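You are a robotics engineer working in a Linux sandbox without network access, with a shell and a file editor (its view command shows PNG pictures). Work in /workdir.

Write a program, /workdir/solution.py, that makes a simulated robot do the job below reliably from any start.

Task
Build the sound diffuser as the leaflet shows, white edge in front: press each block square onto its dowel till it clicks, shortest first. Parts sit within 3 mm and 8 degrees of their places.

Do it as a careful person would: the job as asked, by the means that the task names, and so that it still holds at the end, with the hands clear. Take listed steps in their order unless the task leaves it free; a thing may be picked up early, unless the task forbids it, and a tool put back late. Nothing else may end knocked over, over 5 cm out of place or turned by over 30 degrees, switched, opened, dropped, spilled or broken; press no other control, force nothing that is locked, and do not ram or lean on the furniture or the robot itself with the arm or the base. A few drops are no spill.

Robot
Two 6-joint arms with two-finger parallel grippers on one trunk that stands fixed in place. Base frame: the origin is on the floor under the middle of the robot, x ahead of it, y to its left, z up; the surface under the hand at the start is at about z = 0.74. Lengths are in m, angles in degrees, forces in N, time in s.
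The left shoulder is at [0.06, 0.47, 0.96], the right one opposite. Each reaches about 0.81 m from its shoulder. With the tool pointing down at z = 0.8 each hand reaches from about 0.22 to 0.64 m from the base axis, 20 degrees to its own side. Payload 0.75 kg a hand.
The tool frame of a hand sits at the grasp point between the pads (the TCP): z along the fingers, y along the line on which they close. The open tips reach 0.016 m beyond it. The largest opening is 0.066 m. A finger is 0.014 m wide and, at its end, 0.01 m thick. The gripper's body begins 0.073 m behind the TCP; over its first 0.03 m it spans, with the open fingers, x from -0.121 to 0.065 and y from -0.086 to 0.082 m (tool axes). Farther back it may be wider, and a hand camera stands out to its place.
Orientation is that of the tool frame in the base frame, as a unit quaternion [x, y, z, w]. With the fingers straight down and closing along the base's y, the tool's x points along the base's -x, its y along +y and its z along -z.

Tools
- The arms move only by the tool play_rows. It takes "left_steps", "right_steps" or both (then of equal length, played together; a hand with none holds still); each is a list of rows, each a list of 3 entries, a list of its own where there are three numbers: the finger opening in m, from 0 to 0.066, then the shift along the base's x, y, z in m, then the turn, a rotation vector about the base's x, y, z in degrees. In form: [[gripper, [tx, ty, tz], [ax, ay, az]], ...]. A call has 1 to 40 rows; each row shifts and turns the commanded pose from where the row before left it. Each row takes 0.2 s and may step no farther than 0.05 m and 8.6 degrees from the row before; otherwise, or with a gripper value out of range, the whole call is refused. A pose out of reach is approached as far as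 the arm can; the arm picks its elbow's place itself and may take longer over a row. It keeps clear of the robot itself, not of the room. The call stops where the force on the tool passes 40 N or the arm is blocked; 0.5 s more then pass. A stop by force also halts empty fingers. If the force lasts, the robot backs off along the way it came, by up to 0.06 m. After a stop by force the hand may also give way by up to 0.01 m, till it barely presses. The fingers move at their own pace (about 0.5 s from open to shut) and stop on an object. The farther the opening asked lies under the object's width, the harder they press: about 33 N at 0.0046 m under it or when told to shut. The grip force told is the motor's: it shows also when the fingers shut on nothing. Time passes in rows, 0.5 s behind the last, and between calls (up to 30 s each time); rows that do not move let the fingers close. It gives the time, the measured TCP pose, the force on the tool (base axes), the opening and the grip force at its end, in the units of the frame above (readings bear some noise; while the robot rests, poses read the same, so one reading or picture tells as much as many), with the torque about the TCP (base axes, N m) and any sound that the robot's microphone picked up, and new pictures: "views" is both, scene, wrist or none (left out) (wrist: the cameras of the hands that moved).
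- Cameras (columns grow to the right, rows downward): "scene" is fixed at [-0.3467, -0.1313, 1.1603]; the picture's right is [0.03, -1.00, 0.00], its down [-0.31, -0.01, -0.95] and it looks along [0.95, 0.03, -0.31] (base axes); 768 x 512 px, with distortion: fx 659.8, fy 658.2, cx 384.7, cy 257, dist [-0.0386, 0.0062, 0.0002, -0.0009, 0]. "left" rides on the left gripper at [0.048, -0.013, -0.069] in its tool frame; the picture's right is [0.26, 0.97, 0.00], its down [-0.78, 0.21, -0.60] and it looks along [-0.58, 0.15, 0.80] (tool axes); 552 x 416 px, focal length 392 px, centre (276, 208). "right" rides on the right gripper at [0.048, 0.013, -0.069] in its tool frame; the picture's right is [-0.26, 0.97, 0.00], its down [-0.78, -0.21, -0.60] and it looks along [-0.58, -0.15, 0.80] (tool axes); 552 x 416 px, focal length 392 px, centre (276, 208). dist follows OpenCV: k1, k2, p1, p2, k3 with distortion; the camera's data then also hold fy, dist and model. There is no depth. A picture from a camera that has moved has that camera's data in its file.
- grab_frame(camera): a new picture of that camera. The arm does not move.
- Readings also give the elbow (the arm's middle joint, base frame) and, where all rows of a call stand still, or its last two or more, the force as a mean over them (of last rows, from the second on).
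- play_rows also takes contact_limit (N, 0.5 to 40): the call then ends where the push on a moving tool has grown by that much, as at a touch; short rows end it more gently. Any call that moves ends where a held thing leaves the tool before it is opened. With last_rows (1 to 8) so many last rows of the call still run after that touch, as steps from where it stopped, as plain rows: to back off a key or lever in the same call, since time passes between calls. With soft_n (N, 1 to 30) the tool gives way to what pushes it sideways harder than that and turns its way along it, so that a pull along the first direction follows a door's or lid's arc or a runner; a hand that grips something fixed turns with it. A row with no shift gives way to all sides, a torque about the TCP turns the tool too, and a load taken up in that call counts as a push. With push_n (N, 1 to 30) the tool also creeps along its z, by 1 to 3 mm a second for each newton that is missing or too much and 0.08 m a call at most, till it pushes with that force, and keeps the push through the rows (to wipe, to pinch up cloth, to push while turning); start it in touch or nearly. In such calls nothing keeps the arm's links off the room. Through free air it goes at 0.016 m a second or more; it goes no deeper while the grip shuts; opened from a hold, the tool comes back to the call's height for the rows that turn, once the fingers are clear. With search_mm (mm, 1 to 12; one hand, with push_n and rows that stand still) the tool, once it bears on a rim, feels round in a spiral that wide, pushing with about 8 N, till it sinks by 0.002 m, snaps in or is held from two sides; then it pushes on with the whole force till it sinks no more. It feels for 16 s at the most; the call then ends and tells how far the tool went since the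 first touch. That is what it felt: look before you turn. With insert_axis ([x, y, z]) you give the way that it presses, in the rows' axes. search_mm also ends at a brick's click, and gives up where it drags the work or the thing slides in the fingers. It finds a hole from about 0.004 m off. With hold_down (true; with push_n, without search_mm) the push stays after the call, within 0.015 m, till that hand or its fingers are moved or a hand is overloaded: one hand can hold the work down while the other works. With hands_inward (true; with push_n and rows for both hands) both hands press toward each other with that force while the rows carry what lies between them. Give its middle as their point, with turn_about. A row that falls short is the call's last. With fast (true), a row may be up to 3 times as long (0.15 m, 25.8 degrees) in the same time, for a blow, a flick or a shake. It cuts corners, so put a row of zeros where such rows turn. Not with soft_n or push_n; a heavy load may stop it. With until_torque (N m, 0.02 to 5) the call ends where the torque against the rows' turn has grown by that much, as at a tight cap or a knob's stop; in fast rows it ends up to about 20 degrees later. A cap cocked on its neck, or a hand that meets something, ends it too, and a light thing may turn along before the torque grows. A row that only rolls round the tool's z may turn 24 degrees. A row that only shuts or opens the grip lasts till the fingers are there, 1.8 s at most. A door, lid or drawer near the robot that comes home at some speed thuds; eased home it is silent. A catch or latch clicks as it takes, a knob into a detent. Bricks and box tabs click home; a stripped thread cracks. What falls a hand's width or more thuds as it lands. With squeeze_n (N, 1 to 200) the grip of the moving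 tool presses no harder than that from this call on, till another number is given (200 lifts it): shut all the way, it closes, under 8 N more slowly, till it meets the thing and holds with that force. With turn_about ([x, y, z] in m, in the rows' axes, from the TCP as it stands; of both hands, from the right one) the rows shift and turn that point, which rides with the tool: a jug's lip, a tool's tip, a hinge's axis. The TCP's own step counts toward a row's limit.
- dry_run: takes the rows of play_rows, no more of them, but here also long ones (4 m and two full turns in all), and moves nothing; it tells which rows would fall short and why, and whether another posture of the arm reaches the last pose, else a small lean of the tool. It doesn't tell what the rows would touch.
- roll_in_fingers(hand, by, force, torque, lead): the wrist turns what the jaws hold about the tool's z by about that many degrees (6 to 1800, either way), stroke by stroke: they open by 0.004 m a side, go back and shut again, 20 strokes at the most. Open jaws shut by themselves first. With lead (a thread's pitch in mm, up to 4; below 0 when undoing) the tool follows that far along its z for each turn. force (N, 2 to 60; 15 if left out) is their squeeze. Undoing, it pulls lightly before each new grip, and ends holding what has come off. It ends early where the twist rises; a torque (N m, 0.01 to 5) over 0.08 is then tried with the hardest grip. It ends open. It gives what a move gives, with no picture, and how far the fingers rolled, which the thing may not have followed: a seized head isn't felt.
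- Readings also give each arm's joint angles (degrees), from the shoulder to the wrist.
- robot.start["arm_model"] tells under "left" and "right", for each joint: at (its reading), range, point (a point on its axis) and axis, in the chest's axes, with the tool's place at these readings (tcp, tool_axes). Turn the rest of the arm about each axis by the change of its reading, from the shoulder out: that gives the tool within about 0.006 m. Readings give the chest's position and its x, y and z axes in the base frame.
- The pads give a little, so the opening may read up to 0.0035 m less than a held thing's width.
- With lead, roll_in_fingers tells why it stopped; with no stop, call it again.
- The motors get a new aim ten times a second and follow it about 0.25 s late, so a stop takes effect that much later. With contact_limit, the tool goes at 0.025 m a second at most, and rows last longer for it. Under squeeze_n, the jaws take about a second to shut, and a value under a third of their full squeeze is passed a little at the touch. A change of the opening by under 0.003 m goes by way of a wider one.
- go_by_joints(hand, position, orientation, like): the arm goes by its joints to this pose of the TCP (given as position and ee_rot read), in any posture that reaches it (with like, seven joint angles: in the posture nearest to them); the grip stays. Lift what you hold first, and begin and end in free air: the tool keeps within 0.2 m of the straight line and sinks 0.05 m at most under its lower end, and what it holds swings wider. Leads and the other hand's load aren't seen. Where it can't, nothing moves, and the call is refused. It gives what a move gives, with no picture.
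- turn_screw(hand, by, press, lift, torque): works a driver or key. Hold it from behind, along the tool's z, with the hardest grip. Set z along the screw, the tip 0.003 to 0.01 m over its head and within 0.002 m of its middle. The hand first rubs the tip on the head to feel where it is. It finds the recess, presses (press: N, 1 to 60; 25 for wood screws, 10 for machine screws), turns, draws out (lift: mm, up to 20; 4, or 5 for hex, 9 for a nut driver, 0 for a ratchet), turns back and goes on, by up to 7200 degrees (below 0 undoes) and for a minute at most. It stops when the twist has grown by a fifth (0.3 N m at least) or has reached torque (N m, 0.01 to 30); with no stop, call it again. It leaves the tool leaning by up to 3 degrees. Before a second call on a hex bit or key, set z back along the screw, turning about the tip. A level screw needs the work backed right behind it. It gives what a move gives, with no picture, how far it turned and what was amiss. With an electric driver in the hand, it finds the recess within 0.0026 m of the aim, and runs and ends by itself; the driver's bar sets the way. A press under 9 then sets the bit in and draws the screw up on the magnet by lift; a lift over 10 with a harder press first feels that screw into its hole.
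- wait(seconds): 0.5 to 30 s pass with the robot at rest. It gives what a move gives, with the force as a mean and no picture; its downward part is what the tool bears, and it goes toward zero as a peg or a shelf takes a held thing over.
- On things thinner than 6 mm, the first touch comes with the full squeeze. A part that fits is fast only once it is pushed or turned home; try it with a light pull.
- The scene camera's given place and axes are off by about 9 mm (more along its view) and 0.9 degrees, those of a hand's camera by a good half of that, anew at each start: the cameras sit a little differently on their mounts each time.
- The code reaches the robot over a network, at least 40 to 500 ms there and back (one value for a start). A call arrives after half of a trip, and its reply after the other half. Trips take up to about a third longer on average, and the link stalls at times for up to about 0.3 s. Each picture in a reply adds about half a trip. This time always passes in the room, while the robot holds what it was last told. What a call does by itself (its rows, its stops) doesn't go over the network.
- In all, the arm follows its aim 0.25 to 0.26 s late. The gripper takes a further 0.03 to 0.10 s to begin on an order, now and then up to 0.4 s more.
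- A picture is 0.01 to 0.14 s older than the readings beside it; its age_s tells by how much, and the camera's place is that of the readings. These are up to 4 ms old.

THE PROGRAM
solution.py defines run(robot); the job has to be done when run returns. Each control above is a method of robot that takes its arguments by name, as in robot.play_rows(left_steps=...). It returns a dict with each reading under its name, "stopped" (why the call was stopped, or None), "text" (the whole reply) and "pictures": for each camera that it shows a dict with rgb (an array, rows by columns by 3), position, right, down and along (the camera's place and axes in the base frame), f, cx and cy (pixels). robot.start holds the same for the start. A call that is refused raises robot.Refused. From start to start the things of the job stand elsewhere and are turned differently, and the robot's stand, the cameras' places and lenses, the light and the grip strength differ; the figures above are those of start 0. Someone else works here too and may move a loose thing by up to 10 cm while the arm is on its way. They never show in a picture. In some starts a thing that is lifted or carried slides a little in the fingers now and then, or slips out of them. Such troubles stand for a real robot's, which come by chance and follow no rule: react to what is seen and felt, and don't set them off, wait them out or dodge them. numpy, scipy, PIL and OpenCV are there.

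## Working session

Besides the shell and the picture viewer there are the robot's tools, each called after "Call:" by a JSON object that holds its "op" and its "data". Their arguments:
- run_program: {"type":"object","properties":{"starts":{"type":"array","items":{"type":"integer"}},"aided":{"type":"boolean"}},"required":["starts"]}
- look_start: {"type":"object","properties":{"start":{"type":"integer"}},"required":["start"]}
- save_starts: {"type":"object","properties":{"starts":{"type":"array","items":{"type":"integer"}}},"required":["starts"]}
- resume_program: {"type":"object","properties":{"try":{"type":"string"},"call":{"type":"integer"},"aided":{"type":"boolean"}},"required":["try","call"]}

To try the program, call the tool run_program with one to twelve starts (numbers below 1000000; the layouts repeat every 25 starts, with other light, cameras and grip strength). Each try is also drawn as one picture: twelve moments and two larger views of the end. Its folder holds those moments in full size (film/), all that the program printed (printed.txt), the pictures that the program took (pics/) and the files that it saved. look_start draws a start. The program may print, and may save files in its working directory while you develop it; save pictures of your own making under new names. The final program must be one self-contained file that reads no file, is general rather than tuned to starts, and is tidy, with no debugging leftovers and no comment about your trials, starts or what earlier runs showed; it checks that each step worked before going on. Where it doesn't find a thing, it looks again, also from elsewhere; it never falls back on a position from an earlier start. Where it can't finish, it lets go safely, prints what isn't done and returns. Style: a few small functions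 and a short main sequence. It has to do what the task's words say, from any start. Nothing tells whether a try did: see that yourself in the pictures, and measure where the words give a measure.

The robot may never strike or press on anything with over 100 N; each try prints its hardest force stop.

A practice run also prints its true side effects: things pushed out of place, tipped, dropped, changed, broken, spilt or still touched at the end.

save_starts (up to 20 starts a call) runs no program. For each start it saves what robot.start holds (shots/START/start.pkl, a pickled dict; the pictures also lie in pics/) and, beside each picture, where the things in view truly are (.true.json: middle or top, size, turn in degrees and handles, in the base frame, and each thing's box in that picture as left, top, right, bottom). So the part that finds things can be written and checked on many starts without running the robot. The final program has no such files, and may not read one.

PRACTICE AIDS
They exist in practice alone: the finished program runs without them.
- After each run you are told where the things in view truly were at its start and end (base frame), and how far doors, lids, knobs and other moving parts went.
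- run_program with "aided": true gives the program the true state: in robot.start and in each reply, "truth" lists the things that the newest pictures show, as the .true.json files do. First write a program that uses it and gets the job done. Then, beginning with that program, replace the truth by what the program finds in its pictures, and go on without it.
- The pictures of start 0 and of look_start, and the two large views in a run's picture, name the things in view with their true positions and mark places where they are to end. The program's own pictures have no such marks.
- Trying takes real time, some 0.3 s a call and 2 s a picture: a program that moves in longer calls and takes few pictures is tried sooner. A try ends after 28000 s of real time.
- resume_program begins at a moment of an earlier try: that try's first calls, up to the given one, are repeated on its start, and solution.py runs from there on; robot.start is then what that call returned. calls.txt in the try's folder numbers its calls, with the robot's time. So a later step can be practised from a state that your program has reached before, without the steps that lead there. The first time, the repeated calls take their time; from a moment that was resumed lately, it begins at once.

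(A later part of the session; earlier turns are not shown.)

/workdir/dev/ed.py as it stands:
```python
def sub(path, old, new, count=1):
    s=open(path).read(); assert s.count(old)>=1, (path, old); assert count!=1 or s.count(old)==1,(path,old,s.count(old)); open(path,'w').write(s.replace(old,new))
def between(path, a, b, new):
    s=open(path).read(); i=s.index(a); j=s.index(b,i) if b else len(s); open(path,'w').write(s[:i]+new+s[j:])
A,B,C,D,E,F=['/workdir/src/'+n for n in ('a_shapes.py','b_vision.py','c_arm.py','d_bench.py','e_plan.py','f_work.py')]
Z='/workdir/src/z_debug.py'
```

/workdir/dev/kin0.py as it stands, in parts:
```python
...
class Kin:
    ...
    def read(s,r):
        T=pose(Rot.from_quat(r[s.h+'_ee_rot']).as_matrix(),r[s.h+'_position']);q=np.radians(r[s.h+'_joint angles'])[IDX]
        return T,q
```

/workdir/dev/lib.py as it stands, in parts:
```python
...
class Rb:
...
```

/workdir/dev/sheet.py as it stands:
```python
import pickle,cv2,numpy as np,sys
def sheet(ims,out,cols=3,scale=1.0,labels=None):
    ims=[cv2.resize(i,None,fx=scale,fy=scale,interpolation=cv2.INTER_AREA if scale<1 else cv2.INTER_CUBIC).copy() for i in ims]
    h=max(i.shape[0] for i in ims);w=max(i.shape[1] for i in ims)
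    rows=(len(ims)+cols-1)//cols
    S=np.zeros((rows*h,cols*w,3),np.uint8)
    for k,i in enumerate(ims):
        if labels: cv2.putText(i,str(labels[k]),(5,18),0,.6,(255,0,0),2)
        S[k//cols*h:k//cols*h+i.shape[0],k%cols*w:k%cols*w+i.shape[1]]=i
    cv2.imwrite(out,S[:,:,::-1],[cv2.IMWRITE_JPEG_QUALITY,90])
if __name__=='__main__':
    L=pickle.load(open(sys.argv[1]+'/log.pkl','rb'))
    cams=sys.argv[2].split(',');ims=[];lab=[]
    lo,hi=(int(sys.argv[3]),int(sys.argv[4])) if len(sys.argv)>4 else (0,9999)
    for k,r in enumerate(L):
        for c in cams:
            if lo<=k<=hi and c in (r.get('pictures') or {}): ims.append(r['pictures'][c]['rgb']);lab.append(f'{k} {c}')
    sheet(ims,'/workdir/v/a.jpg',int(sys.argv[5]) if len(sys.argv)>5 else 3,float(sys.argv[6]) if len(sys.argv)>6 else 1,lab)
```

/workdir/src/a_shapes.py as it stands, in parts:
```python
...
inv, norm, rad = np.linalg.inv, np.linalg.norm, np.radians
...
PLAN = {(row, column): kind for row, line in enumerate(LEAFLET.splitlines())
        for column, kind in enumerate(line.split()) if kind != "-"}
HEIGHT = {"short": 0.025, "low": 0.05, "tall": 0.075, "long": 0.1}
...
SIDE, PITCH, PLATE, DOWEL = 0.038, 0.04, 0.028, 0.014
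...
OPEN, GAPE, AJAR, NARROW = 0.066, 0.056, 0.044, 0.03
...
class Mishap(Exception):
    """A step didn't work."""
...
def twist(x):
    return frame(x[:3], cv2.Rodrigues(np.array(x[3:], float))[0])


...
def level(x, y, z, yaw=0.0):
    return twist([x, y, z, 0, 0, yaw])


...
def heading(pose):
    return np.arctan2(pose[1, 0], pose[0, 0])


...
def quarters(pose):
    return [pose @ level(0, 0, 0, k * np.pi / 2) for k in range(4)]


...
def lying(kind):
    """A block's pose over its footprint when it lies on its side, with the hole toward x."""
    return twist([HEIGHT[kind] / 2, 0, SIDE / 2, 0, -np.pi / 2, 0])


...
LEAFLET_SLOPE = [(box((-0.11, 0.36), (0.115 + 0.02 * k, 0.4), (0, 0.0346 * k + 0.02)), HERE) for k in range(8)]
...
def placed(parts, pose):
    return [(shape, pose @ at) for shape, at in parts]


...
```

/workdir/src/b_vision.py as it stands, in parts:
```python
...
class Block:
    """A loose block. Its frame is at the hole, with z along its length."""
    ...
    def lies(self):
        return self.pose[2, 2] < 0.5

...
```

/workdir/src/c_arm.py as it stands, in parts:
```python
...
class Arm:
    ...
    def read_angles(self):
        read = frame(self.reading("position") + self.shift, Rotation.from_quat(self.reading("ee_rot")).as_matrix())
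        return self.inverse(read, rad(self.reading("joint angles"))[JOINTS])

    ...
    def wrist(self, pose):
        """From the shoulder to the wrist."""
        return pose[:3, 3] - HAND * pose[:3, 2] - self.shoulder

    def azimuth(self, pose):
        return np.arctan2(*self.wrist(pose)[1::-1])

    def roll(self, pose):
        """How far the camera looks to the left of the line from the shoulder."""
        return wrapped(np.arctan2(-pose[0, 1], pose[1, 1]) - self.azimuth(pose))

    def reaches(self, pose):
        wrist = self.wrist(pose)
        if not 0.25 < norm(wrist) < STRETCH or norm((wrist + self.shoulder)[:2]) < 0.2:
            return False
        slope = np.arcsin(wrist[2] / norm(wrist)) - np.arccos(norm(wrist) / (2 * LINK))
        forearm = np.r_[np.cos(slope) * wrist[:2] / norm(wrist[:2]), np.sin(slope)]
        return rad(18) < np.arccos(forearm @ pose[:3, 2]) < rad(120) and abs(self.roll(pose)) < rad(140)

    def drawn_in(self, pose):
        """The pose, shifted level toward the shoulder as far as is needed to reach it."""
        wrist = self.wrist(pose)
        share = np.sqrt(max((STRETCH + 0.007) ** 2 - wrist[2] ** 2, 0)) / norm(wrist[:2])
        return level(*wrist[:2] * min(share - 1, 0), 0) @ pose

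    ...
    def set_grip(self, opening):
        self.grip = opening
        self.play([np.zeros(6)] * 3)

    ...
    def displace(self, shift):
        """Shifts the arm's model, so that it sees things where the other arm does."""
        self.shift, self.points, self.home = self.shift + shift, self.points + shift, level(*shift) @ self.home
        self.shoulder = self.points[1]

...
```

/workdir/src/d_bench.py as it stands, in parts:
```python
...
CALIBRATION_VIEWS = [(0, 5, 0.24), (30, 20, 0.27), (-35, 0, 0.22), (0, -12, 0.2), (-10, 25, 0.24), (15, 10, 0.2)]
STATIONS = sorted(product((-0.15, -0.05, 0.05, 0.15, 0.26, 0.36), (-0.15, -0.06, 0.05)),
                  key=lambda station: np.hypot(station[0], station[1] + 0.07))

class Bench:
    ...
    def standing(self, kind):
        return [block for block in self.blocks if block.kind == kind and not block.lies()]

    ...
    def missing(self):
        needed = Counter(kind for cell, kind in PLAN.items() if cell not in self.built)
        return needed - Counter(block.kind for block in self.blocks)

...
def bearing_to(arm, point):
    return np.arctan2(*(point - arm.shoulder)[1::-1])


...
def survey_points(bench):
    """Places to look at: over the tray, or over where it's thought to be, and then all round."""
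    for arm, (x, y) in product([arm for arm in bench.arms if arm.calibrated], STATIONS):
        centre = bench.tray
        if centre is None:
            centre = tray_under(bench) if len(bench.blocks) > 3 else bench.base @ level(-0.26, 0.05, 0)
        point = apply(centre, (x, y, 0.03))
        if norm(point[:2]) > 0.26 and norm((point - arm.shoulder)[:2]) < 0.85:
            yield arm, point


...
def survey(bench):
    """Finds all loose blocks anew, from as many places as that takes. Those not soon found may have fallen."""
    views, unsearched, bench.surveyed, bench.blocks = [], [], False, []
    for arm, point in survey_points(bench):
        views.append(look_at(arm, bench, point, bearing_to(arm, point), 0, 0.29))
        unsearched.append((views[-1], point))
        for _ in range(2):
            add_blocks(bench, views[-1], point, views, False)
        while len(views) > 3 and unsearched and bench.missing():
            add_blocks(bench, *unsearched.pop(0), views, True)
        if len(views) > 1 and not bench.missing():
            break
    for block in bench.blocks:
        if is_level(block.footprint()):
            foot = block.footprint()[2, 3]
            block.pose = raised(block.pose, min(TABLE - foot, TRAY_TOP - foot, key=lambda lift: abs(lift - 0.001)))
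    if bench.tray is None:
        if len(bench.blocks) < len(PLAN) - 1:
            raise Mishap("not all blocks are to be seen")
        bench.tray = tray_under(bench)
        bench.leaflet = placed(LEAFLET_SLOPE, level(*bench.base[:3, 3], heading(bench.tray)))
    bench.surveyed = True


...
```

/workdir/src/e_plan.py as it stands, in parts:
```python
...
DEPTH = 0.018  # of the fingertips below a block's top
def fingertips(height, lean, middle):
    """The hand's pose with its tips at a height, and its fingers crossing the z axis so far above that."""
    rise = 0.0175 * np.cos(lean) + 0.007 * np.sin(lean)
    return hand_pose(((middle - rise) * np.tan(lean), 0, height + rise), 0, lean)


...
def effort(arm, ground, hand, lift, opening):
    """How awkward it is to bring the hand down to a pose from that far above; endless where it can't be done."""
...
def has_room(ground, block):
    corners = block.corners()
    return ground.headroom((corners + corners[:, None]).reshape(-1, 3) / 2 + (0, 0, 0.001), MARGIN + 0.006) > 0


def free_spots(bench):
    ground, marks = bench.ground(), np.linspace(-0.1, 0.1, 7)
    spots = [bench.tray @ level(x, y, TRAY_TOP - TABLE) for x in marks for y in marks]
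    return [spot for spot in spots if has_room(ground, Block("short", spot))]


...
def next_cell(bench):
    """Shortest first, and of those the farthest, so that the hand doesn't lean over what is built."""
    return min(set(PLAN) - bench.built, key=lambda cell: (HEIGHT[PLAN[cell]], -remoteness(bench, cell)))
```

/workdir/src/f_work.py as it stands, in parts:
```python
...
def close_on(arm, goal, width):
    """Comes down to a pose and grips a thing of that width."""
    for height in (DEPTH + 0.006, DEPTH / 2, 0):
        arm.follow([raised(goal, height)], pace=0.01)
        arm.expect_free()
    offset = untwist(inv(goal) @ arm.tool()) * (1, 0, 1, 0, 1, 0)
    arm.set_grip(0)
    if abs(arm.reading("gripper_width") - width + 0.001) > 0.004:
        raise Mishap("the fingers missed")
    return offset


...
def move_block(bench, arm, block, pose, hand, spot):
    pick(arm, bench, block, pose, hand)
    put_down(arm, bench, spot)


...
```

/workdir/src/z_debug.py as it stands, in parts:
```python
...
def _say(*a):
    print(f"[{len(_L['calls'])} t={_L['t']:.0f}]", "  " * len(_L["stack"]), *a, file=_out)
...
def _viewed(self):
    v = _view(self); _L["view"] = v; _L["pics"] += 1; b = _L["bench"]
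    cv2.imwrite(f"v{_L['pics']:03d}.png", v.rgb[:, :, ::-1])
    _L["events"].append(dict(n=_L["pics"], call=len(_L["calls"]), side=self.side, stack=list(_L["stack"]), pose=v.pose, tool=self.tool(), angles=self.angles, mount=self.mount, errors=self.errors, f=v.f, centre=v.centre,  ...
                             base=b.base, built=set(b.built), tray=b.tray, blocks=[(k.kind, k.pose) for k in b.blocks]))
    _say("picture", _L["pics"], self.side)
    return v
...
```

```bash
cd /workdir && python - <<'X'
import sys; sys.path.insert(0,'dev')
from ed import *
sub(D,'norm(point[:2]) > 0.26 and','norm(point[:2]) > 0.27 and')
sub(D,'(-0.15, -0.06, 0.05))','(-0.16, -0.08, 0.04))')
sub(D,'station[1] + 0.07','station[1] + 0.09')
sub(D,'bearing_to(arm, point), 0, 0.29))','bearing_to(arm, point), 0, 0.31))')
sub(D,'while len(views) > 3 and unsearched and bench.missing():','while bench.tray is not None and len(views) > 3 and unsearched and bench.missing():')
sub(Z,'''angles=self.angles, mount=self.mount,''','''angles=self.angles, shift=self.shift, leaflet=b.leaflet and b.leaflet[0][1], mount=self.mount,''')
X
cat > dev/x_resume.py <<'E'
# ---- test footer: go on from a moment of an earlier try (dev/resume.txt: run call)
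def Bench_resumed(robot, _B=Bench):
    name, call = open("/workdir/dev/resume.txt").read().split(); call = int(call)
    start = robot.start
    class R: pass
    r = R(); r.start = _pk.load(open(f"/workdir/shots/{name.split('start')[1]}/start.pkl", "rb"))
    b = _B(r); ev = [e for e in _pk.load(open(f"/workdir/runs/{name}/log.pkl", "rb"))["events"] if e["call"] <= call]
    for arm in b.arms:
        e = [e for e in ev if e["side"] == arm.side][-1]
        arm.robot, arm.reply, arm.errors, arm.mount, arm.calibrated = robot, start, e["errors"], e["mount"], True
        arm.displace(e.get("shift", np.zeros(3))); arm.angles = arm.read_angles()
    e = ev[-1]; b.base, b.built, b.tray = e["base"], e["built"], e["tray"]
    b.leaflet = placed(LEAFLET_SLOPE, e.get("leaflet", level(*b.base[:3, 3], heading(b.tray))))
    b.arms[0].sounds = ["snap"] * len(b.built); b.allowance = 0.2; b.parked = {b.arms[1]}
    return b
Bench = Bench_resumed
E
cat > dev/x_topple.py <<'E'
# ---- test footer: lays blocks down on purpose
_rng = np.random.default_rng(int(_tm.time() * 1000) % 100000); _toppled = set()
def topple(bench, kind):
    posture = lying(kind); plans = []
    for block in bench.standing(kind):
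        ground = bench.ground(block)
        goals = [s @ level(0, 0, 0, _rng.uniform(0, 7)) @ posture for s in free_spots(bench) for _ in range(6)]
        _rng.shuffle(goals)
        for goal in goals[:60]:
            if not has_room(ground, Block(kind, goal)): continue
            for arm, turn, lean in product(bench.arms, (0, np.pi), rad([-42, -36, -30, 48, 54, 60])):
                hand = inv(posture) @ level(min(0.025 - HEIGHT[kind] / 2, 0), 0, 0, turn) @ fingertips(SIDE - DEPTH, lean, DEPTH / 2)
                if effort(arm, ground, goal @ hand, 0.045, GAPE) < 1:
                    for pose in quarters(block.pose):
                        if effort(arm, ground, pose @ hand, 0.045, GAPE) < 1:
                            _say("TOPPLE", kind); move_block(bench, arm, block, pose, hand, goal); return True
    return False
_build_next = build_next
def build_next(bench):
    kind = PLAN[next_cell(bench)]
    left = sum(b.kind == kind for b in bench.blocks)
    if kind not in _toppled and left <= _LEFT and not any(b.lies() for b in bench.blocks) and topple(bench, kind):
        _toppled.add(kind); bench.surveyed = False; return
    _build_next(bench)
_LEFT = 3
E
cat dev/build.py; echo "018_start8 503" > dev/resume.txt; python dev/build.py debug dev/x_resume.py dev/x_topple.py; ls runs/018_start8 | head; sed -n 500,505p runs/018_start8/calls.txt | cut -c1-150
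```

```text
import sys,glob
src='\n\n'.join(open(f).read() for f in sorted(glob.glob('/workdir/src/[a-y]_*.py')))
if 'final' not in sys.argv:
    src+='\n\n'+open('/workdir/src/z_debug.py').read()
    for a in sys.argv[1:]: src+='\n\n'+open(a).read()
compile(src,'solution.py','exec')
open('/workdir/solution.py','w').write(src);print(len(src.splitlines()),'lines')
calls.txt
film
film.png
log.pkl
log.txt
pics
printed.txt
solution.py
v001.png
v002.png
500 879.2 s play_rows
501 881.8 s play_rows
502 883.3 s play_rows
503 885.2 s play_rows
504 887.3 s play_rows
505 892.4 s play_rowsTraceback (most recent call last):
  File "/workdir/dev/build.py", line 5, in <module>
    for a in sys.argv[1:]: src+='\n\n'+open(a).read()
                                       ~~~~^^^
FileNotFoundError: [Errno 2] No such file or directory: 'debug'
```

```bash
cd /workdir && python dev/build.py dev/x_resume.py dev/x_topple.py && sed -i 's/^_LEFT = 3/_LEFT = 3/' solution.py && python - <<'E'
s=open('/workdir/solution.py').read()
s+='''
_bn2 = build_next
def build_next(bench):
    if "long" in _toppled and not any(b.lies() for b in bench.blocks): raise KeyboardInterrupt
    _bn2(bench)
'''
open('/workdir/solution.py','w').write(s)
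E
```

```text
1491 lines
```

Call:
{"op": "resume_program", "data": {"try": "018_start8", "call": 503, "aided": true}}

```text
start 8: the program ran to its end; ended at 1121 s after 74 calls; force stops 0; side effects: tile teal1 on the floor; picture: runs/019_start8/film.png
truly, at the start (base frame, m): diffuser base middle [0.634, -0.081, 0.761], turned -33.0 degrees; low block middle [0.375, 0.17, 0.774], turned -44.0 degrees; short block middle [0.327, 0.121, 0.761], turned -44.0 degrees; tall block middle [0.423, 0.22, 0.786], turned -44.0 degrees; short block middle [0.376, 0.073, 0.761], turned -44.0 degrees; long block middle [0.472, 0.269, 0.799], turned -44.0 degrees; low block middle [0.424, 0.122, 0.774], turned -44.0 degrees; long block middle [0.521, 0.221, 0.799], turned -44.0 degrees; short block middle [0.425, 0.024, 0.761], turned -44.0 degrees; tall block middle [0.473, 0.171, 0.786], turned -44.0 degrees; long block middle [0.57, 0.172, 0.799], turned -44.0 degrees; tall block middle [0.522, 0.123, 0.786], turned -44.0 degrees; tall block middle [0.571, 0.075, 0.786], turned -44.0 degrees; low block middle [0.474, 0.074, 0.774], turned -44.0 degrees; short block middle [0.475, -0.024, 0.761], turned -44.0 degrees; low block middle [0.523, 0.025, 0.774], turned -44.0 degrees
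truly, at the end (base frame, m): diffuser base middle [0.609, -0.104, 0.761], turned -41.0 degrees; low block middle [0.694, -0.098, 0.794], turned -44.0 degrees; short block middle [0.664, -0.071, 0.78], turned -40.0 degrees; tall block middle [0.462, 0.049, 0.786], turned -138.0 degrees; short block middle [0.555, -0.136, 0.781], turned -131.0 degrees; long block middle [0.472, 0.269, 0.799], turned -44.0 degrees; low block middle [0.633, -0.045, 0.793], turned -42.0 degrees; long block middle [0.521, 0.221, 0.799], turned -44.0 degrees; short block middle [0.615, -0.188, 0.781], turned -40.0 degrees; long block middle [0.57, 0.172, 0.799], turned -44.0 degrees; tall block middle [0.647, -0.108, 0.801], turned -131.0 degrees; tall block middle [0.71, -0.015, 0.759], turned 173.0 degrees; low block middle [0.524, -0.11, 0.794], turned -41.0 degrees; short block middle [0.577, -0.049, 0.781], turned -41.0 degrees; low block middle [0.611, -0.132, 0.793], turned -42.0 degrees; block board middle [0.473, 0.123, 0.744], turned -44.0 degrees
Trouble: the left arm fell short
Trouble: the fingers missed
Trouble: the left arm fell short
Trouble: the left arm fell short
Trouble: the left arm fell short
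Trouble: the fingers missed
11 of 15 blocks are built, 0 loose, checked False.
```

```bash
cd /workdir && cut -c1-200 runs/019_start8/log.txt | sed 's/  */ /g' | head -70
```

```text
[0 t=0] survey 
[1 t=914] HEARD thud, thud, thud, thud STOPPED None
[1 t=914] picture 1 right
[2 t=919] picture 2 right
[2 t=919] -> missing {} tray (468.2 131.6 740.0 y-46.3 t0.0)
 long(509 228 749) long(459 275 749) long(559 181 749) tall(453 54 749)
[2 t=919] TOPPLE tall
[2 t=919] move_block 
[2 t=919] pick left tall (453.0 53.9 749.0 y132.8 t0.0) lean 60 roll -1
[2 t=919] sight_block 
[4 t=928] picture 3 left
[6 t=932] picture 4 left
[6 t=932] -> (464.1 52.8 747.7 y131.7 t0.0) true-est [-2.1 -3.8 0.8] yaw 0.3 tilt 0
[8 t=936] MISHAP the left arm fell short
[8 t=936] let_go 
[10 t=939] survey 
[12 t=948] picture 5 right
[13 t=952] picture 6 right
[13 t=952] -> missing {} tray (468.2 131.6 740.0 y-46.3 t0.0)
 long(510 227 749) long(460 274 749) long(559 180 749) tall(452 54 749)
[13 t=952] TOPPLE tall
[13 t=952] move_block 
[13 t=952] pick left tall (452.4 54.4 749.0 y133.0 t0.0) lean 60 roll -1
[13 t=952] sight_block 
[15 t=962] picture 7 left
[17 t=966] picture 8 left
[17 t=966] -> (464.6 52.7 748.6 y131.7 t0.0) true-est [-2.6 -3.7 -0.1] yaw 0.3 tilt 0
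[19 t=970] close_on 
[23 t=974] MISHAP the fingers missed
[23 t=974] let_go 
[25 t=977] survey 
[27 t=986] picture 9 right
[28 t=991] picture 10 right
[28 t=991] -> missing {} tray (468.2 131.6 740.0 y-46.3 t0.0)
 long(509 227 749) long(459 274 749) long(560 180 749) tall(453 55 749)
[28 t=991] TOPPLE tall
[28 t=991] move_block 
[28 t=991] pick left tall (452.7 54.6 749.0 y132.8 t0.0) lean 60 roll -1
[28 t=991] sight_block 
[30 t=1000] picture 11 left
[32 t=1004] picture 12 left
[32 t=1004] -> (464.3 52.2 748.4 y131.7 t0.0) true-est [-2.3 -3.2 0.1] yaw 0.3 tilt 0
[34 t=1008] MISHAP the left arm fell short
[34 t=1008] let_go 
[36 t=1011] survey 
[38 t=1020] picture 13 right
[39 t=1025] picture 14 right
[39 t=1025] -> missing {} tray (468.2 131.6 740.0 y-46.3 t0.0)
 long(509 227 749) long(459 274 749) long(559 180 749) tall(452 55 749)
[39 t=1025] TOPPLE tall
[39 t=1025] move_block 
[39 t=1025] pick left tall (452.5 54.6 749.0 y133.0 t0.0) lean 60 roll -1
[39 t=1025] sight_block 
[41 t=1034] picture 15 left
[43 t=1038] picture 16 left
[43 t=1038] -> (464.8 52.5 748.4 y131.6 t0.0) true-est [-2.8 -3.5 0.1] yaw 0.4 tilt 0
[45 t=1042] MISHAP the left arm fell short
[45 t=1042] let_go 
[47 t=1045] survey 
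[49 t=1054] picture 17 right
[50 t=1059] picture 18 right
[50 t=1059] -> missing {} tray (468.2 131.6 740.0 y-46.3 t0.0)
 long(510 227 749) long(459 274 749) long(560 180 749) tall(453 54 749)
[50 t=1059] TOPPLE tall
[50 t=1059] move_block 
[50 t=1059] pick left tall (452.7 53.9 749.0 y132.8 t0.0) lean 60 roll -1
[50 t=1059] sight_block 
[52 t=1068] picture 19 left
[54 t=1072] picture 20 left
[54 t=1072] -> (464.9 52.6 748.6 y131.7 t0.0) true-est [-2.9 -3.6 -0.1] yaw 0.3 tilt 0
```

View /workdir/runs/019_start8/film.png

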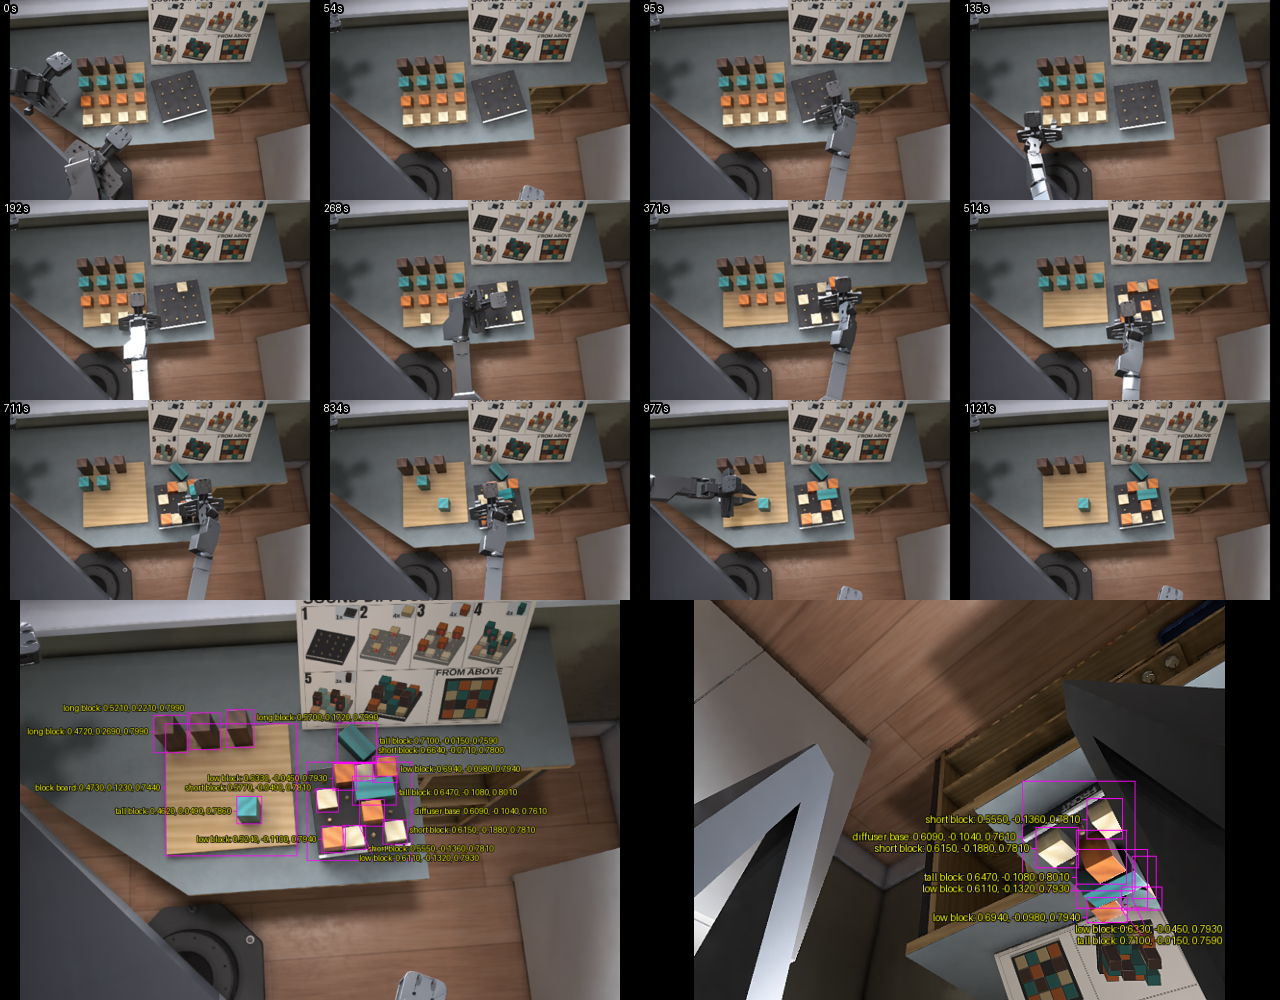

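```bash
cd /workdir && cat > /tmp/q.py <<'E'
import sys;sys.path.insert(0,'/workdir/dev')
from lib import *
L=pickle.load(open('runs/019_start8/log.pkl','rb'))
for i in list(range(5,9))+list(range(17,24)):
    c=L['calls'][i-1];print(i,c['side'],c['stack'][-1],c['rows'],c['tool'][:3,3]*1000,'lean %.0f'%-np.degrees(np.arcsin(c['tool'][2,0])),np.degrees(c['angles']).round(),c['force'],c['width'],c['steps'].sum(0)[:3]*1000)
m=Rb(8).start['arm_model']['left'];print(m['range']);print(m['at']);print(np.array(m['point']));print(np.array(m['axis']))
E
python /tmp/q.py
```

```text
5 left sight_block 6 [411.72  83.01 872.88] lean 22 [47. 26. 93.  3. 40. -0.] [-0.3, -0.9, 1.9] 0.066 [ 23.49   0.95 -87.43]
6 left sight_block 3 [412.64  84.81 857.74] lean 22 [46. 27. 94.  3. 38. -0.] [-2.4, 1.3, 1.3] 0.066 [  2.59   0.45 -13.17]
7 left pick 11 [443.3   67.96 888.57] lean 48 [ 45.  23. 106.  38.   4. -37.] [1.2, -0.5, 1.5] 0.0559 [ 54.19 -17.71  16.71]
8 left pick 3 [444.06  68.56 887.73] lean 48 [ 45.  23. 106.  39.   3. -37.] [1.2, 0.4, 1.3] 0.0559 [ 18.6   -3.01 -27.58]
17 left sight_block 3 [413.53  84.47 859.18] lean 22 [46. 27. 94.  3. 38.  0.] [0.0, 0.3, 2.4] 0.0658 [ -1.49  -4.59 -13.8 ]
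18 left pick 11 [444.09  66.24 885.69] lean 48 [ 45.  24. 106.  36.   3. -35.] [1.1, 0.2, 2.4] 0.0558 [ 56.63 -14.8   15.8 ]
19 left pick 3 [445.2   66.21 885.02] lean 48 [ 45.  24. 106.  33.   2. -31.] [0.6, -0.1, 1.2] 0.0558 [ 18.17  -1.69 -23.61]
20 left close_on 6 [445.01  66.38 884.18] lean 49 [ 45.  24. 106.  36.   2. -34.] [0.4, 0.5, 1.6] 0.0558 [ 17.26  -0.87 -56.3 ]
21 left close_on 8 [446.22  66.62 883.01] lean 49 [ 45.  24. 106.  33.   2. -30.] [0.8, 0.1, 0.9] 0.0558 [ 17.57  -0.56 -70.42]
22 left close_on 10 [446.29  67.3  881.9 ] lean 49 [ 45.  25. 106.  38.   1. -36.] [0.1, -0.3, 1.4] 0.0558 [ 14.55   1.08 -82.43]
23 left close_on 3 [447.13  67.76 882.08] lean 49 [ 45.  25. 106.  37.   1. -35.] [-0.3, 0.3, 0.8] 0.0 [0. 0. 0.]
[[-175.0, 175.0], [-104.0, 70.0], [0.0, 0.0], [2.0, 178.0], [-175.0, 175.0], [-105.0, 126.0], [-175.0, 175.0]]
[50.62, 10.24, 0.0, 79.37, 0.01, 91.65, 50.42]
[[ 0.06  0.47 -0.05]
 [ 0.06  0.47  0.  ]
 [ 0.06  0.47  0.  ]
 [ 0.13  0.38  0.28]
 [ 0.26  0.23  0.29]
 [ 0.32  0.15  0.29]
 [ 0.32  0.15  0.18]]
[[ 0.    0.   -1.  ]
 [ 0.77  0.63  0.  ]
 [ 0.    0.    0.  ]
 [ 0.77  0.63  0.  ]
 [-0.63  0.77 -0.01]
 [ 0.77  0.63 -0.  ]
 [ 0.01 -0.02  1.  ]]
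```

```bash
cd /workdir && python - <<'X'
import sys; sys.path.insert(0,'dev')
from ed import *
between(C,'''        forearm = np.r_''','''    def drawn_in(''','''        along, _, under = pose[:3, 2] @ (level(0, 0, 0, self.azimuth(pose)) @ twist([0, 0, 0, 0, -slope, 0]))[:3, :3]
        return rad(18) < np.arccos(along) < rad(120) and under < -0.1 and abs(self.roll(pose)) < rad(140)

''')
sub(C,'''    def reaches(self, pose):
''','''    def reaches(self, pose):
        """Whether the arm gets there with its elbow bent and its hand bent down from the forearm."""
''')
sub(F,'''    arm.set_grip(0)
    if abs''','''    if norm(offset[:3]) > 0.012:
        raise Mishap(f"the {arm.side} arm fell short")
    arm.set_grip(0)
    if abs''')
X
sed -i 's/^_LEFT = 3/import os; _LEFT = 3 if int(os.getcwd().split("start")[-1]) in (5, 6, 9, 12) else -1/' dev/x_topple.py
python dev/t_plan.py plain 0 5 8 14 21 & python dev/t_plan.py fallen 25 28 30 33 39 41 46 47  > /tmp/p.txt; wait; cat /tmp/p.txt; python dev/build.py dev/x_topple.py
```

```text
0 15 24 16 16 16 36 20 16 16 28 24 28 32 44 48 l16>3,0 16 7s
5 15 D 36 20 24 l12>7,-10 16 36 36 l16>7,-7 24 l16>7,-7 24 l16>7,-7 36 l16>7,-7 28 l16>7,-7 28 l16>7,-7 24 l16>7,-7 32 l16>7,-7 28 l16>7,-7 28 9s
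8 0 D FAIL no short block can be brought to its dowel 3s
14 15 40 24 24 l12>7,-10 16 48 40 44 l16>7,-7 24 l16>7,-7 40 l16>7,-7 36 l16>7,-7 32 l16>7,-7 24 l16>7,-3 36 l16>7,-7 32 l16>7,-7 28 7s
21 15 D 36 24 32 l16>7,-10 24 44 l16>10,-7 36 l16>7,-10 24 l16>7,-10 24 l16>7,-7 40 l16>7,-10 28 l16>7,-10 28 l16>7,-10 28 l16>7,-7 36 l16>7,-10 28 l16>7,-10 28 9s
25 15 24 16 16 16 36 20 16 [low -12,-2] l24>7,-7 l10>L-7,-8 l-36>0,-3 28 28 24 24 28 44 48 l16>3,0 16 12s
28 15 36 20 16 16 36 32 20 32 40 [tall 10,3] l16>7,-7 28 l16>7,-7 24 l60>-7,-7 28 l16>7,-3 28 l16>7,-3 24 l16>7,-7 16 11s
30 15 D 36 [short 1,-11] l12>10,-10 20 l16>10,-10 l8>-10,-10 l25>L-3,-5 l54>3,-10 32 l16>-0,-10 20 36 32 36 l16>7,-7 24 l16>7,-7 36 l16>7,-7 28 l16>7,-7 28 l16>7,-7 24 l16>7,-7 32 l16>7,-7 28 l16>7,-7 28 11s
33 0 D FAIL no short block can be brought to its dowel 2s
39 15 40 24 24 l12>7,-10 16 48 40 44 l16>7,-7 24 l16>7,-7 40 l16>7,-7 36 l16>7,-7 32 l16>7,-7 24 l16>7,-3 36 l16>7,-7 32 [long -11,15] l-36>7,7 l16>7,-7 28 14s
41 15 D 40 20 16 24 48 36 44 l16>7,-7 24 l16>7,-7 36 [tall 5,-1] l16>-3,-7 36 l16>-3,-7 36 l48>-7,-7 40 l16>7,-7 36 l16>7,-7 32 l16>7,-7 28 10s
46 15 D 36 24 32 l16>7,-10 24 44 l16>10,-7 36 l16>7,-10 24 [low -6,-2] l10>L-9,-9 l-36>7,-3 l16>3,-10 28 l16>7,-7 40 l16>7,-10 28 l16>7,-10 28 l16>7,-10 28 l16>7,-7 36 l16>7,-10 28 l16>7,-10 28 12s
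47 15 36 [short 8,-16] 20 20 r25>L7,-9 l60>-7,-10 28 36 36 36 44 l16>7,-3 36 l16>7,-7 28 l16>7,-7 28 l28>7,-7 24 l16>7,-7 28 l16>7,-7 24 l16>7,-7 24 12s
1476 lines
```

```bash
cd /workdir && python - <<'X'
import sys; sys.path.insert(0,'dev')
from ed import *
between(C,'''        along, _, under =''','''    def drawn_in(''','''        back, aside, along = np.r_[np.cos(slope) * wrist[:2] / norm(wrist[:2]), np.sin(slope)] @ pose[:3, :3]
        bend = np.arccos(along) if back * np.cos(self.roll(pose)) < 0 else np.arcsin(abs(aside))
        return rad(17) < bend < rad(120) and abs(self.roll(pose)) < rad(140)

''')
sub(C,"with its elbow bent and its hand bent down from the forearm.","without straightening its elbow, or its wrist as the hand leans over.")
X
python dev/t_plan.py plain 8 1 2 4 6 7 9 10 11 12 & python dev/t_plan.py plain 13 15 17 18 19 20 22 23 24 16  > /tmp/p.txt; wait; cat /tmp/p.txt; grep "pick " runs/018_start8/log.txt | cut -c1-100 | head -8; python - <<'E'
import pickle,numpy as np,glob
for r in sorted(glob.glob('runs/01[5-8]*')):
    L=pickle.load(open(r+'/log.pkl','rb'));A=np.degrees([c['angles'] for c in L['calls']]);print(r[5:],'j4',A[:,3].min().round(),A[:,3].max().round(),'j5',A[:,4].min().round(),end=' | ')
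E
```

```text
8 15 D 48 24 16 16 56 40 36 36 52 l16>7,-7 36 l16>7,-7 32 l16>7,-7 20 l16>7,-3 40 l16>7,-3 40 l16>7,-7 24 7s
1 15 20 16 16 16 24 24 20 28 36 36 l16>7,-3 16 l16>7,-3 16 l16>7,-3 20 l16>7,-3 16 l16>7,-3 16 9s
2 15 28 16 16 16 36 28 16 24 36 32 36 44 l16>7,0 24 l16>7,-3 20 l16>7,-3 16 8s
4 15 36 20 16 16 40 36 16 24 40 32 36 l16>7,-3 16 l16>7,0 32 l16>7,0 28 l16>7,-3 20 8s
6 15 36 16 16 16 48 32 16 16 36 28 24 32 44 48 l16>3,0 16 5s
7 15 20 16 28 16 24 20 20 24 40 32 36 l16>7,-3 16 l16>7,-3 20 l16>7,-3 16 l16>7,-3 16 9s
9 15 24 16 16 16 32 24 16 16 20 24 24 28 40 44 l16>3,0 16 6s
10 15 16 16 16 16 16 16 16 16 20 20 24 28 40 44 l16>3,0 16 5s
11 15 28 16 16 16 32 28 16 16 28 24 24 28 40 44 l16>3,0 16 5s
12 15 36 20 28 16 36 36 l16>7,-7 20 l16>7,-7 20 l16>7,-3 36 l16>7,-7 24 l16>7,-7 24 l16>7,-7 20 l16>7,-7 28 l16>7,-7 24 l20>7,-7 24 10s
13 15 36 24 16 28 40 36 l16>7,-7 20 l16>7,-7 20 l16>7,-3 40 l16>7,-7 28 l16>7,-7 28 l16>7,-7 20 l16>7,-3 32 l16>7,-7 24 l16>7,-7 24 10s
15 15 28 16 8 16 36 28 20 24 40 32 36 l16>7,-3 16 l16>7,0 28 l16>7,-3 20 l16>7,-3 16 7s
17 15 36 20 16 16 36 32 16 16 36 28 24 28 40 44 l16>3,0 16 5s
18 15 20 16 16 16 24 16 16 16 20 20 24 28 40 44 l16>3,0 16 5s
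19 15 24 16 16 16 28 24 16 16 24 20 24 28 40 44 l16>3,0 16 5s
20 15 16 16 16 16 24 16 16 16 24 24 24 32 44 l16>3,0 16 l16>3,0 16 8s
22 15 36 20 16 20 36 36 36 44 l16>7,-3 36 l16>7,-7 28 l16>7,-7 28 l28>7,-7 24 l16>7,-7 28 l16>7,-7 24 l16>7,-7 24 12s
23 15 D 36 24 16 16 36 36 36 l16>7,-7 20 48 l16>7,-3 28 l16>7,-3 28 l16>7,-7 20 l16>7,-3 32 l16>7,-7 20 l16>7,-7 24 10s
24 15 36 20 16 28 44 36 40 l16>7,-7 20 l16>7,-3 36 l16>7,-3 32 l16>7,-7 28 l16>7,-7 20 l16>7,-3 32 l16>7,-7 28 l16>7,-7 24 11s
16 15 D 40 20 16 24 48 36 44 l16>7,-7 24 l16>7,-7 36 l16>7,-7 36 l16>7,-7 32 l16>7,-7 24 l16>7,-7 36 l16>7,-7 32 l16>7,-7 28 8s
[37 t=118]  pick right short (317.8 122.7 749.0 y46.6 t0.0) lean 44
[70 t=169]  pick right short (467.5 -17.9 749.0 y46.7 t0.0) lean 24
[103 t=218]  pick right short (417.4 29.1 749.0 y46.9 t0.0) lean 16
[136 t=273]  pick right short (367.3 76.1 749.0 y46.8 t0.0) lean 24
[178 t=340]  pick right low (365.0 172.9 749.0 y46.7 t0.0) lean 52
[212 t=395]  pick right low (414.8 125.8 749.0 y46.9 t0.0) lean 44
[241 t=440]  pick right low (514.5 32.3 749.0 y46.5 t0.0) lean 28
[270 t=484]  pick right low (464.7 79.4 749.0 y46.8 t0.0) lean 32
015_start0 j4 -20.0 67.0 j5 18.0 | 015_start10 j4 -20.0 52.0 j5 21.0 | 015_start13 j4 -33.0 22.0 j5 21.0 | 015_start3 j4 -27.0 39.0 j5 18.0 | 016_start1 j4 -25.0 19.0 j5 22.0 | 016_start10 j4 -22.0 69.0 j5 22.0 | 016_start14 j4 -48.0 31.0 j5 21.0 | 016_start17 j4 -31.0 44.0 j5 18.0 | 016_start2 j4 -44.0 19.0 j5 19.0 | 016_start24 j4 -28.0 34.0 j5 18.0 | 016_start4 j4 -45.0 23.0 j5 18.0 | 016_start7 j4 -36.0 22.0 j5 18.0 | 017_start16 j4 -51.0 33.0 j5 22.0 | 017_start17 j4 -30.0 42.0 j5 19.0 | 017_start2 j4 -18.0 19.0 j5 18.0 | 017_start21 j4 -25.0 20.0 j5 27.0 | 017_start24 j4 -27.0 23.0 j5 18.0 | 017_start8 j4 -17.0 17.0 j5 29.0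 | 018_start17 j4 -24.0 23.0 j5 22.0 | 018_start2 j4 -21.0 19.0 j5 18.0 | 018_start21 j4 -27.0 20.0 j5 18.0 | 018_start24 j4 -27.0 33.0 j5 18.0 | 018_start8 j4 -59.0 46.0 j5 18.0 | 
```

```bash
cd /workdir && python dev/build.py dev/x_topple.py
```

```text
1477 lines
```

Call:
{"op": "run_program", "data": {"starts": [5,6,9,12,17], "aided": true}}

```text
start 5: the program ran to its end; ended at 521 s after 207 calls; force stops 0; side effects: none; picture: runs/020_start5/film.png
truly, at the start (base frame, m): diffuser base middle [0.549, -0.02, 0.761], turned -41.0 degrees; low block middle [0.302, 0.236, 0.774], turned -45.0 degrees; short block middle [0.253, 0.187, 0.761], turned -45.0 degrees; tall block middle [0.351, 0.285, 0.786], turned -45.0 degrees; short block middle [0.302, 0.139, 0.761], turned -45.0 degrees; long block middle [0.4, 0.334, 0.799], turned -45.0 degrees; low block middle [0.351, 0.187, 0.774], turned -45.0 degrees; long block middle [0.448, 0.285, 0.799], turned -45.0 degrees; short block middle [0.351, 0.09, 0.761], turned -45.0 degrees; tall block middle [0.4, 0.236, 0.786], turned -45.0 degrees; long block middle [0.497, 0.236, 0.799], turned -45.0 degrees; tall block middle [0.448, 0.187, 0.786], turned -45.0 degrees; tall block middle [0.497, 0.139, 0.786], turned -45.0 degrees; low block middle [0.4, 0.139, 0.774], turned -45.0 degrees; short block middle [0.4, 0.041, 0.761], turned -45.0 degrees; low block middle [0.448, 0.09, 0.774], turned -45.0 degrees
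truly, at the end (base frame, m): diffuser base middle [0.529, -0.043, 0.761], turned -46.0 degrees; low block middle [0.302, 0.236, 0.774], turned -45.0 degrees; short block middle [0.253, 0.187, 0.761], turned -45.0 degrees; tall block middle [0.351, 0.285, 0.786], turned -45.0 degrees; short block middle [0.302, 0.139, 0.761], turned -45.0 degrees; long block middle [0.4, 0.334, 0.799], turned -45.0 degrees; low block middle [0.351, 0.187, 0.774], turned -45.0 degrees; long block middle [0.448, 0.285, 0.799], turned -45.0 degrees; short block middle [0.502, 0.014, 0.781], turned -46.0 degrees; tall block middle [0.4, 0.236, 0.786], turned -45.0 degrees; long block middle [0.497, 0.236, 0.799], turned -45.0 degrees; tall block middle [0.448, 0.187, 0.786], turned -45.0 degrees; tall block middle [0.497, 0.139, 0.786], turned -45.0 degrees; low block middle [0.4, 0.139, 0.774], turned -45.0 degrees; short block middle [0.587, -0.016, 0.781], turned -46.0 degrees; low block middle [0.448, 0.09, 0.774], turned -45.0 degrees
Trouble: the left arm fell short
Trouble: the left arm fell short
Trouble: the left arm fell short
Trouble: the left arm fell short
Trouble: the left arm fell short
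Trouble: the left arm fell short
2 of 15 blocks are built, 0 loose, checked False.

start 6: the program ran to its end; ended at 1028 s after 610 calls; force stops 0; side effects: none; picture: runs/020_start6/film.png
truly, at the start (base frame, m): diffuser base middle [0.611, -0.168, 0.761], turned -34.0 degrees; low block middle [0.341, 0.071, 0.774], turned -47.0 degrees; short block middle [0.29, 0.023, 0.761], turned -47.0 degrees; tall block middle [0.391, 0.118, 0.786], turned -47.0 degrees; short block middle [0.338, -0.027, 0.761], turned -47.0 degrees; long block middle [0.441, 0.165, 0.799], turned -47.0 degrees; low block middle [0.388, 0.02, 0.774], turned -47.0 degrees; long block middle [0.488, 0.115, 0.799], turned -47.0 degrees; short block middle [0.385, -0.077, 0.761], turned -47.0 degrees; tall block middle [0.438, 0.068, 0.786], turned -47.0 degrees; long block middle [0.536, 0.065, 0.799], turned -47.0 degrees; tall block middle [0.485, 0.017, 0.786], turned -47.0 degrees; tall block middle [0.533, -0.033, 0.786], turned -47.0 degrees; low block middle [0.435, -0.03, 0.774], turned -47.0 degrees; short block middle [0.432, -0.127, 0.761], turned -47.0 degrees; low block middle [0.482, -0.08, 0.774], turned -47.0 degrees
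truly, at the end (base frame, m): diffuser base middle [0.612, -0.168, 0.761], turned -34.0 degrees; low block middle [0.695, -0.152, 0.793], turned -34.0 degrees; short block middle [0.662, -0.13, 0.781], turned -34.0 degrees; tall block middle [0.595, -0.229, 0.806], turned -34.0 degrees; short block middle [0.562, -0.207, 0.781], turned -124.0 degrees; long block middle [0.551, -0.152, 0.818], turned -35.0 degrees; low block middle [0.628, -0.107, 0.793], turned -34.0 degrees; long block middle [0.65, -0.218, 0.818], turned -34.0 degrees; short block middle [0.628, -0.252, 0.781], turned -34.0 degrees; tall block middle [0.606, -0.141, 0.806], turned -34.0 degrees; long block middle [0.639, -0.163, 0.818], turned -33.0 degrees; tall block middle [0.595, -0.085, 0.806], turned -34.0 degrees; tall block middle [0.673, -0.185, 0.806], turned -34.0 degrees; low block middle [0.528, -0.185, 0.793], turned -34.0 degrees; short block middle [0.573, -0.118, 0.781], turned -34.0 degrees; low block middle [0.617, -0.196, 0.793], turned -34.0 degrees
15 of 15 blocks are built, 0 loose, checked True.

start 9: the program ran to its end; ended at 1442 s after 719 calls; force stops 0; side effects: none; picture: runs/020_start9/film.png
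truly, at the start (base frame, m): diffuser base middle [0.591, -0.201, 0.761], turned -44.0 degrees; low block middle [0.337, 0.059, 0.774], turned -45.0 degrees; short block middle [0.288, 0.011, 0.761], turned -45.0 degrees; tall block middle [0.386, 0.108, 0.786], turned -45.0 degrees; short block middle [0.337, -0.038, 0.761], turned -45.0 degrees; long block middle [0.435, 0.157, 0.799], turned -45.0 degrees; low block middle [0.386, 0.011, 0.774], turned -45.0 degrees; long block middle [0.484, 0.108, 0.799], turned -45.0 degrees; short block middle [0.386, -0.087, 0.761], turned -45.0 degrees; tall block middle [0.435, 0.059, 0.786], turned -45.0 degrees; long block middle [0.532, 0.059, 0.799], turned -45.0 degrees; tall block middle [0.484, 0.011, 0.786], turned -45.0 degrees; tall block middle [0.532, -0.038, 0.786], turned -45.0 degrees; low block middle [0.435, -0.038, 0.774], turned -45.0 degrees; short block middle [0.435, -0.136, 0.761], turned -45.0 degrees; low block middle [0.484, -0.087, 0.774], turned -45.0 degrees
truly, at the end (base frame, m): diffuser base middle [0.59, -0.202, 0.761], turned -44.0 degrees; low block middle [0.505, -0.204, 0.793], turned -44.0 degrees; short block middle [0.534, -0.232, 0.781], turned -134.0 degrees; tall block middle [0.563, -0.259, 0.806], turned -44.0 degrees; short block middle [0.592, -0.287, 0.781], turned -44.0 degrees; long block middle [0.533, -0.175, 0.818], turned -134.0 degrees; low block middle [0.591, -0.23, 0.793], turned -44.0 degrees; long block middle [0.62, -0.258, 0.818], turned -44.0 degrees; short block middle [0.561, -0.146, 0.781], turned -44.0 degrees; tall block middle [0.59, -0.174, 0.806], turned -43.0 degrees; long block middle [0.619, -0.202, 0.818], turned -44.0 degrees; tall block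 middle [0.647, -0.229, 0.806], turned -44.0 degrees; tall block middle [0.588, -0.117, 0.806], turned -44.0 degrees; low block middle [0.617, -0.145, 0.793], turned -44.0 degrees; short block middle [0.646, -0.173, 0.781], turned -44.0 degrees; low block middle [0.675, -0.2, 0.793], turned -44.0 degrees
Trouble: the left arm fell short
Trouble: the left arm fell short
Trouble: the left arm fell short
Trouble: the left arm fell short
Trouble: the left hand has come down on something
15 of 15 blocks are built, 0 loose, checked True.

start 12: the program ran to its end; ended at 1765 s after 950 calls; force stops 0; side effects: none; picture: runs/020_start12/film.png
truly, at the start (base frame, m): diffuser base middle [0.546, -0.076, 0.761], turned -48.0 degrees; low block middle [0.337, 0.201, 0.774], turned -45.0 degrees; short block middle [0.289, 0.152, 0.761], turned -45.0 degrees; tall block middle [0.386, 0.25, 0.786], turned -45.0 degrees; short block middle [0.337, 0.103, 0.761], turned -45.0 degrees; long block middle [0.435, 0.298, 0.799], turned -45.0 degrees; low block middle [0.386, 0.152, 0.774], turned -45.0 degrees; long block middle [0.484, 0.25, 0.799], turned -45.0 degrees; short block middle [0.386, 0.054, 0.761], turned -45.0 degrees; tall block middle [0.435, 0.201, 0.786], turned -45.0 degrees; long block middle [0.532, 0.201, 0.799], turned -45.0 degrees; tall block middle [0.484, 0.152, 0.786], turned -45.0 degrees; tall block middle [0.532, 0.103, 0.786], turned -45.0 degrees; low block middle [0.435, 0.103, 0.774], turned -45.0 degrees; short block middle [0.435, 0.006, 0.761], turned -45.0 degrees; low block middle [0.484, 0.054, 0.774], turned -45.0 degrees
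truly, at the end (base frame, m): diffuser base middle [0.546, -0.077, 0.761], turned -48.0 degrees; low block middle [0.461, -0.072, 0.793], turned -49.0 degrees; short block middle [0.54, -0.162, 0.781], turned -49.0 degrees; tall block middle [0.514, -0.132, 0.806], turned -139.0 degrees; short block middle [0.604, -0.052, 0.781], turned -49.0 degrees; long block middle [0.491, -0.045, 0.818], turned 41.0 degrees; low block middle [0.544, -0.105, 0.793], turned 131.0 degrees; long block middle [0.574, -0.079, 0.818], turned -49.0 degrees; short block middle [0.487, -0.102, 0.781], turned -138.0 degrees; tall block middle [0.6, -0.109, 0.806], turned -139.0 degrees; long block middle [0.57, -0.135, 0.818], turned -49.0 degrees; tall block middle [0.547, -0.049, 0.806], turned -139.0 degrees; tall block middle [0.551, 0.008, 0.806], turned -49.0 degrees; low block middle [0.577, -0.022, 0.793], turned -49.0 degrees; short block middle [0.521, -0.019, 0.781], turned -49.0 degrees; low block middle [0.63, -0.082, 0.793], turned -48.0 degrees
Trouble: a low block is not where it was
15 of 15 blocks are built, 0 loose, checked True.

start 17: the program ran to its end; ended at 845 s after 526 calls; force stops 0; side effects: none; picture: runs/020_start17/film.png
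truly, at the start (base frame, m): diffuser base middle [0.622, -0.188, 0.761], turned -56.0 degrees; low block middle [0.337, 0.059, 0.774], turned -45.0 degrees; short block middle [0.288, 0.011, 0.761], turned -45.0 degrees; tall block middle [0.386, 0.108, 0.786], turned -45.0 degrees; short block middle [0.337, -0.038, 0.761], turned -45.0 degrees; long block middle [0.435, 0.157, 0.799], turned -45.0 degrees; low block middle [0.386, 0.011, 0.774], turned -45.0 degrees; long block middle [0.484, 0.108, 0.799], turned -45.0 degrees; short block middle [0.386, -0.087, 0.761], turned -45.0 degrees; tall block middle [0.435, 0.059, 0.786], turned -45.0 degrees; long block middle [0.532, 0.059, 0.799], turned -45.0 degrees; tall block middle [0.484, 0.011, 0.786], turned -45.0 degrees; tall block middle [0.532, -0.038, 0.786], turned -45.0 degrees; low block middle [0.435, -0.038, 0.774], turned -45.0 degrees; short block middle [0.435, -0.136, 0.761], turned -45.0 degrees; low block middle [0.484, -0.087, 0.774], turned -45.0 degrees
truly, at the end (base frame, m): diffuser base middle [0.622, -0.188, 0.761], turned -56.0 degrees; low block middle [0.706, -0.203, 0.793], turned -56.0 degrees; short block middle [0.683, -0.17, 0.781], turned -56.0 degrees; tall block middle [0.584, -0.238, 0.806], turned -56.0 degrees; short block middle [0.561, -0.205, 0.781], turned -145.0 degrees; long block middle [0.572, -0.149, 0.818], turned -56.0 degrees; low block middle [0.539, -0.172, 0.793], turned -56.0 degrees; long block middle [0.639, -0.249, 0.818], turned -55.0 degrees; short block middle [0.605, -0.127, 0.781], turned -55.0 degrees; tall block middle [0.627, -0.16, 0.806], turned -56.0 degrees; long block middle [0.65, -0.193, 0.818], turned -56.0 degrees; tall block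 middle [0.672, -0.226, 0.806], turned -56.0 degrees; tall block middle [0.638, -0.104, 0.806], turned -56.0 degrees; low block middle [0.617, -0.216, 0.793], turned -55.0 degrees; short block middle [0.606, -0.271, 0.781], turned -56.0 degrees; low block middle [0.66, -0.137, 0.793], turned -56.0 degrees
15 of 15 blocks are built, 0 loose, checked True.
```

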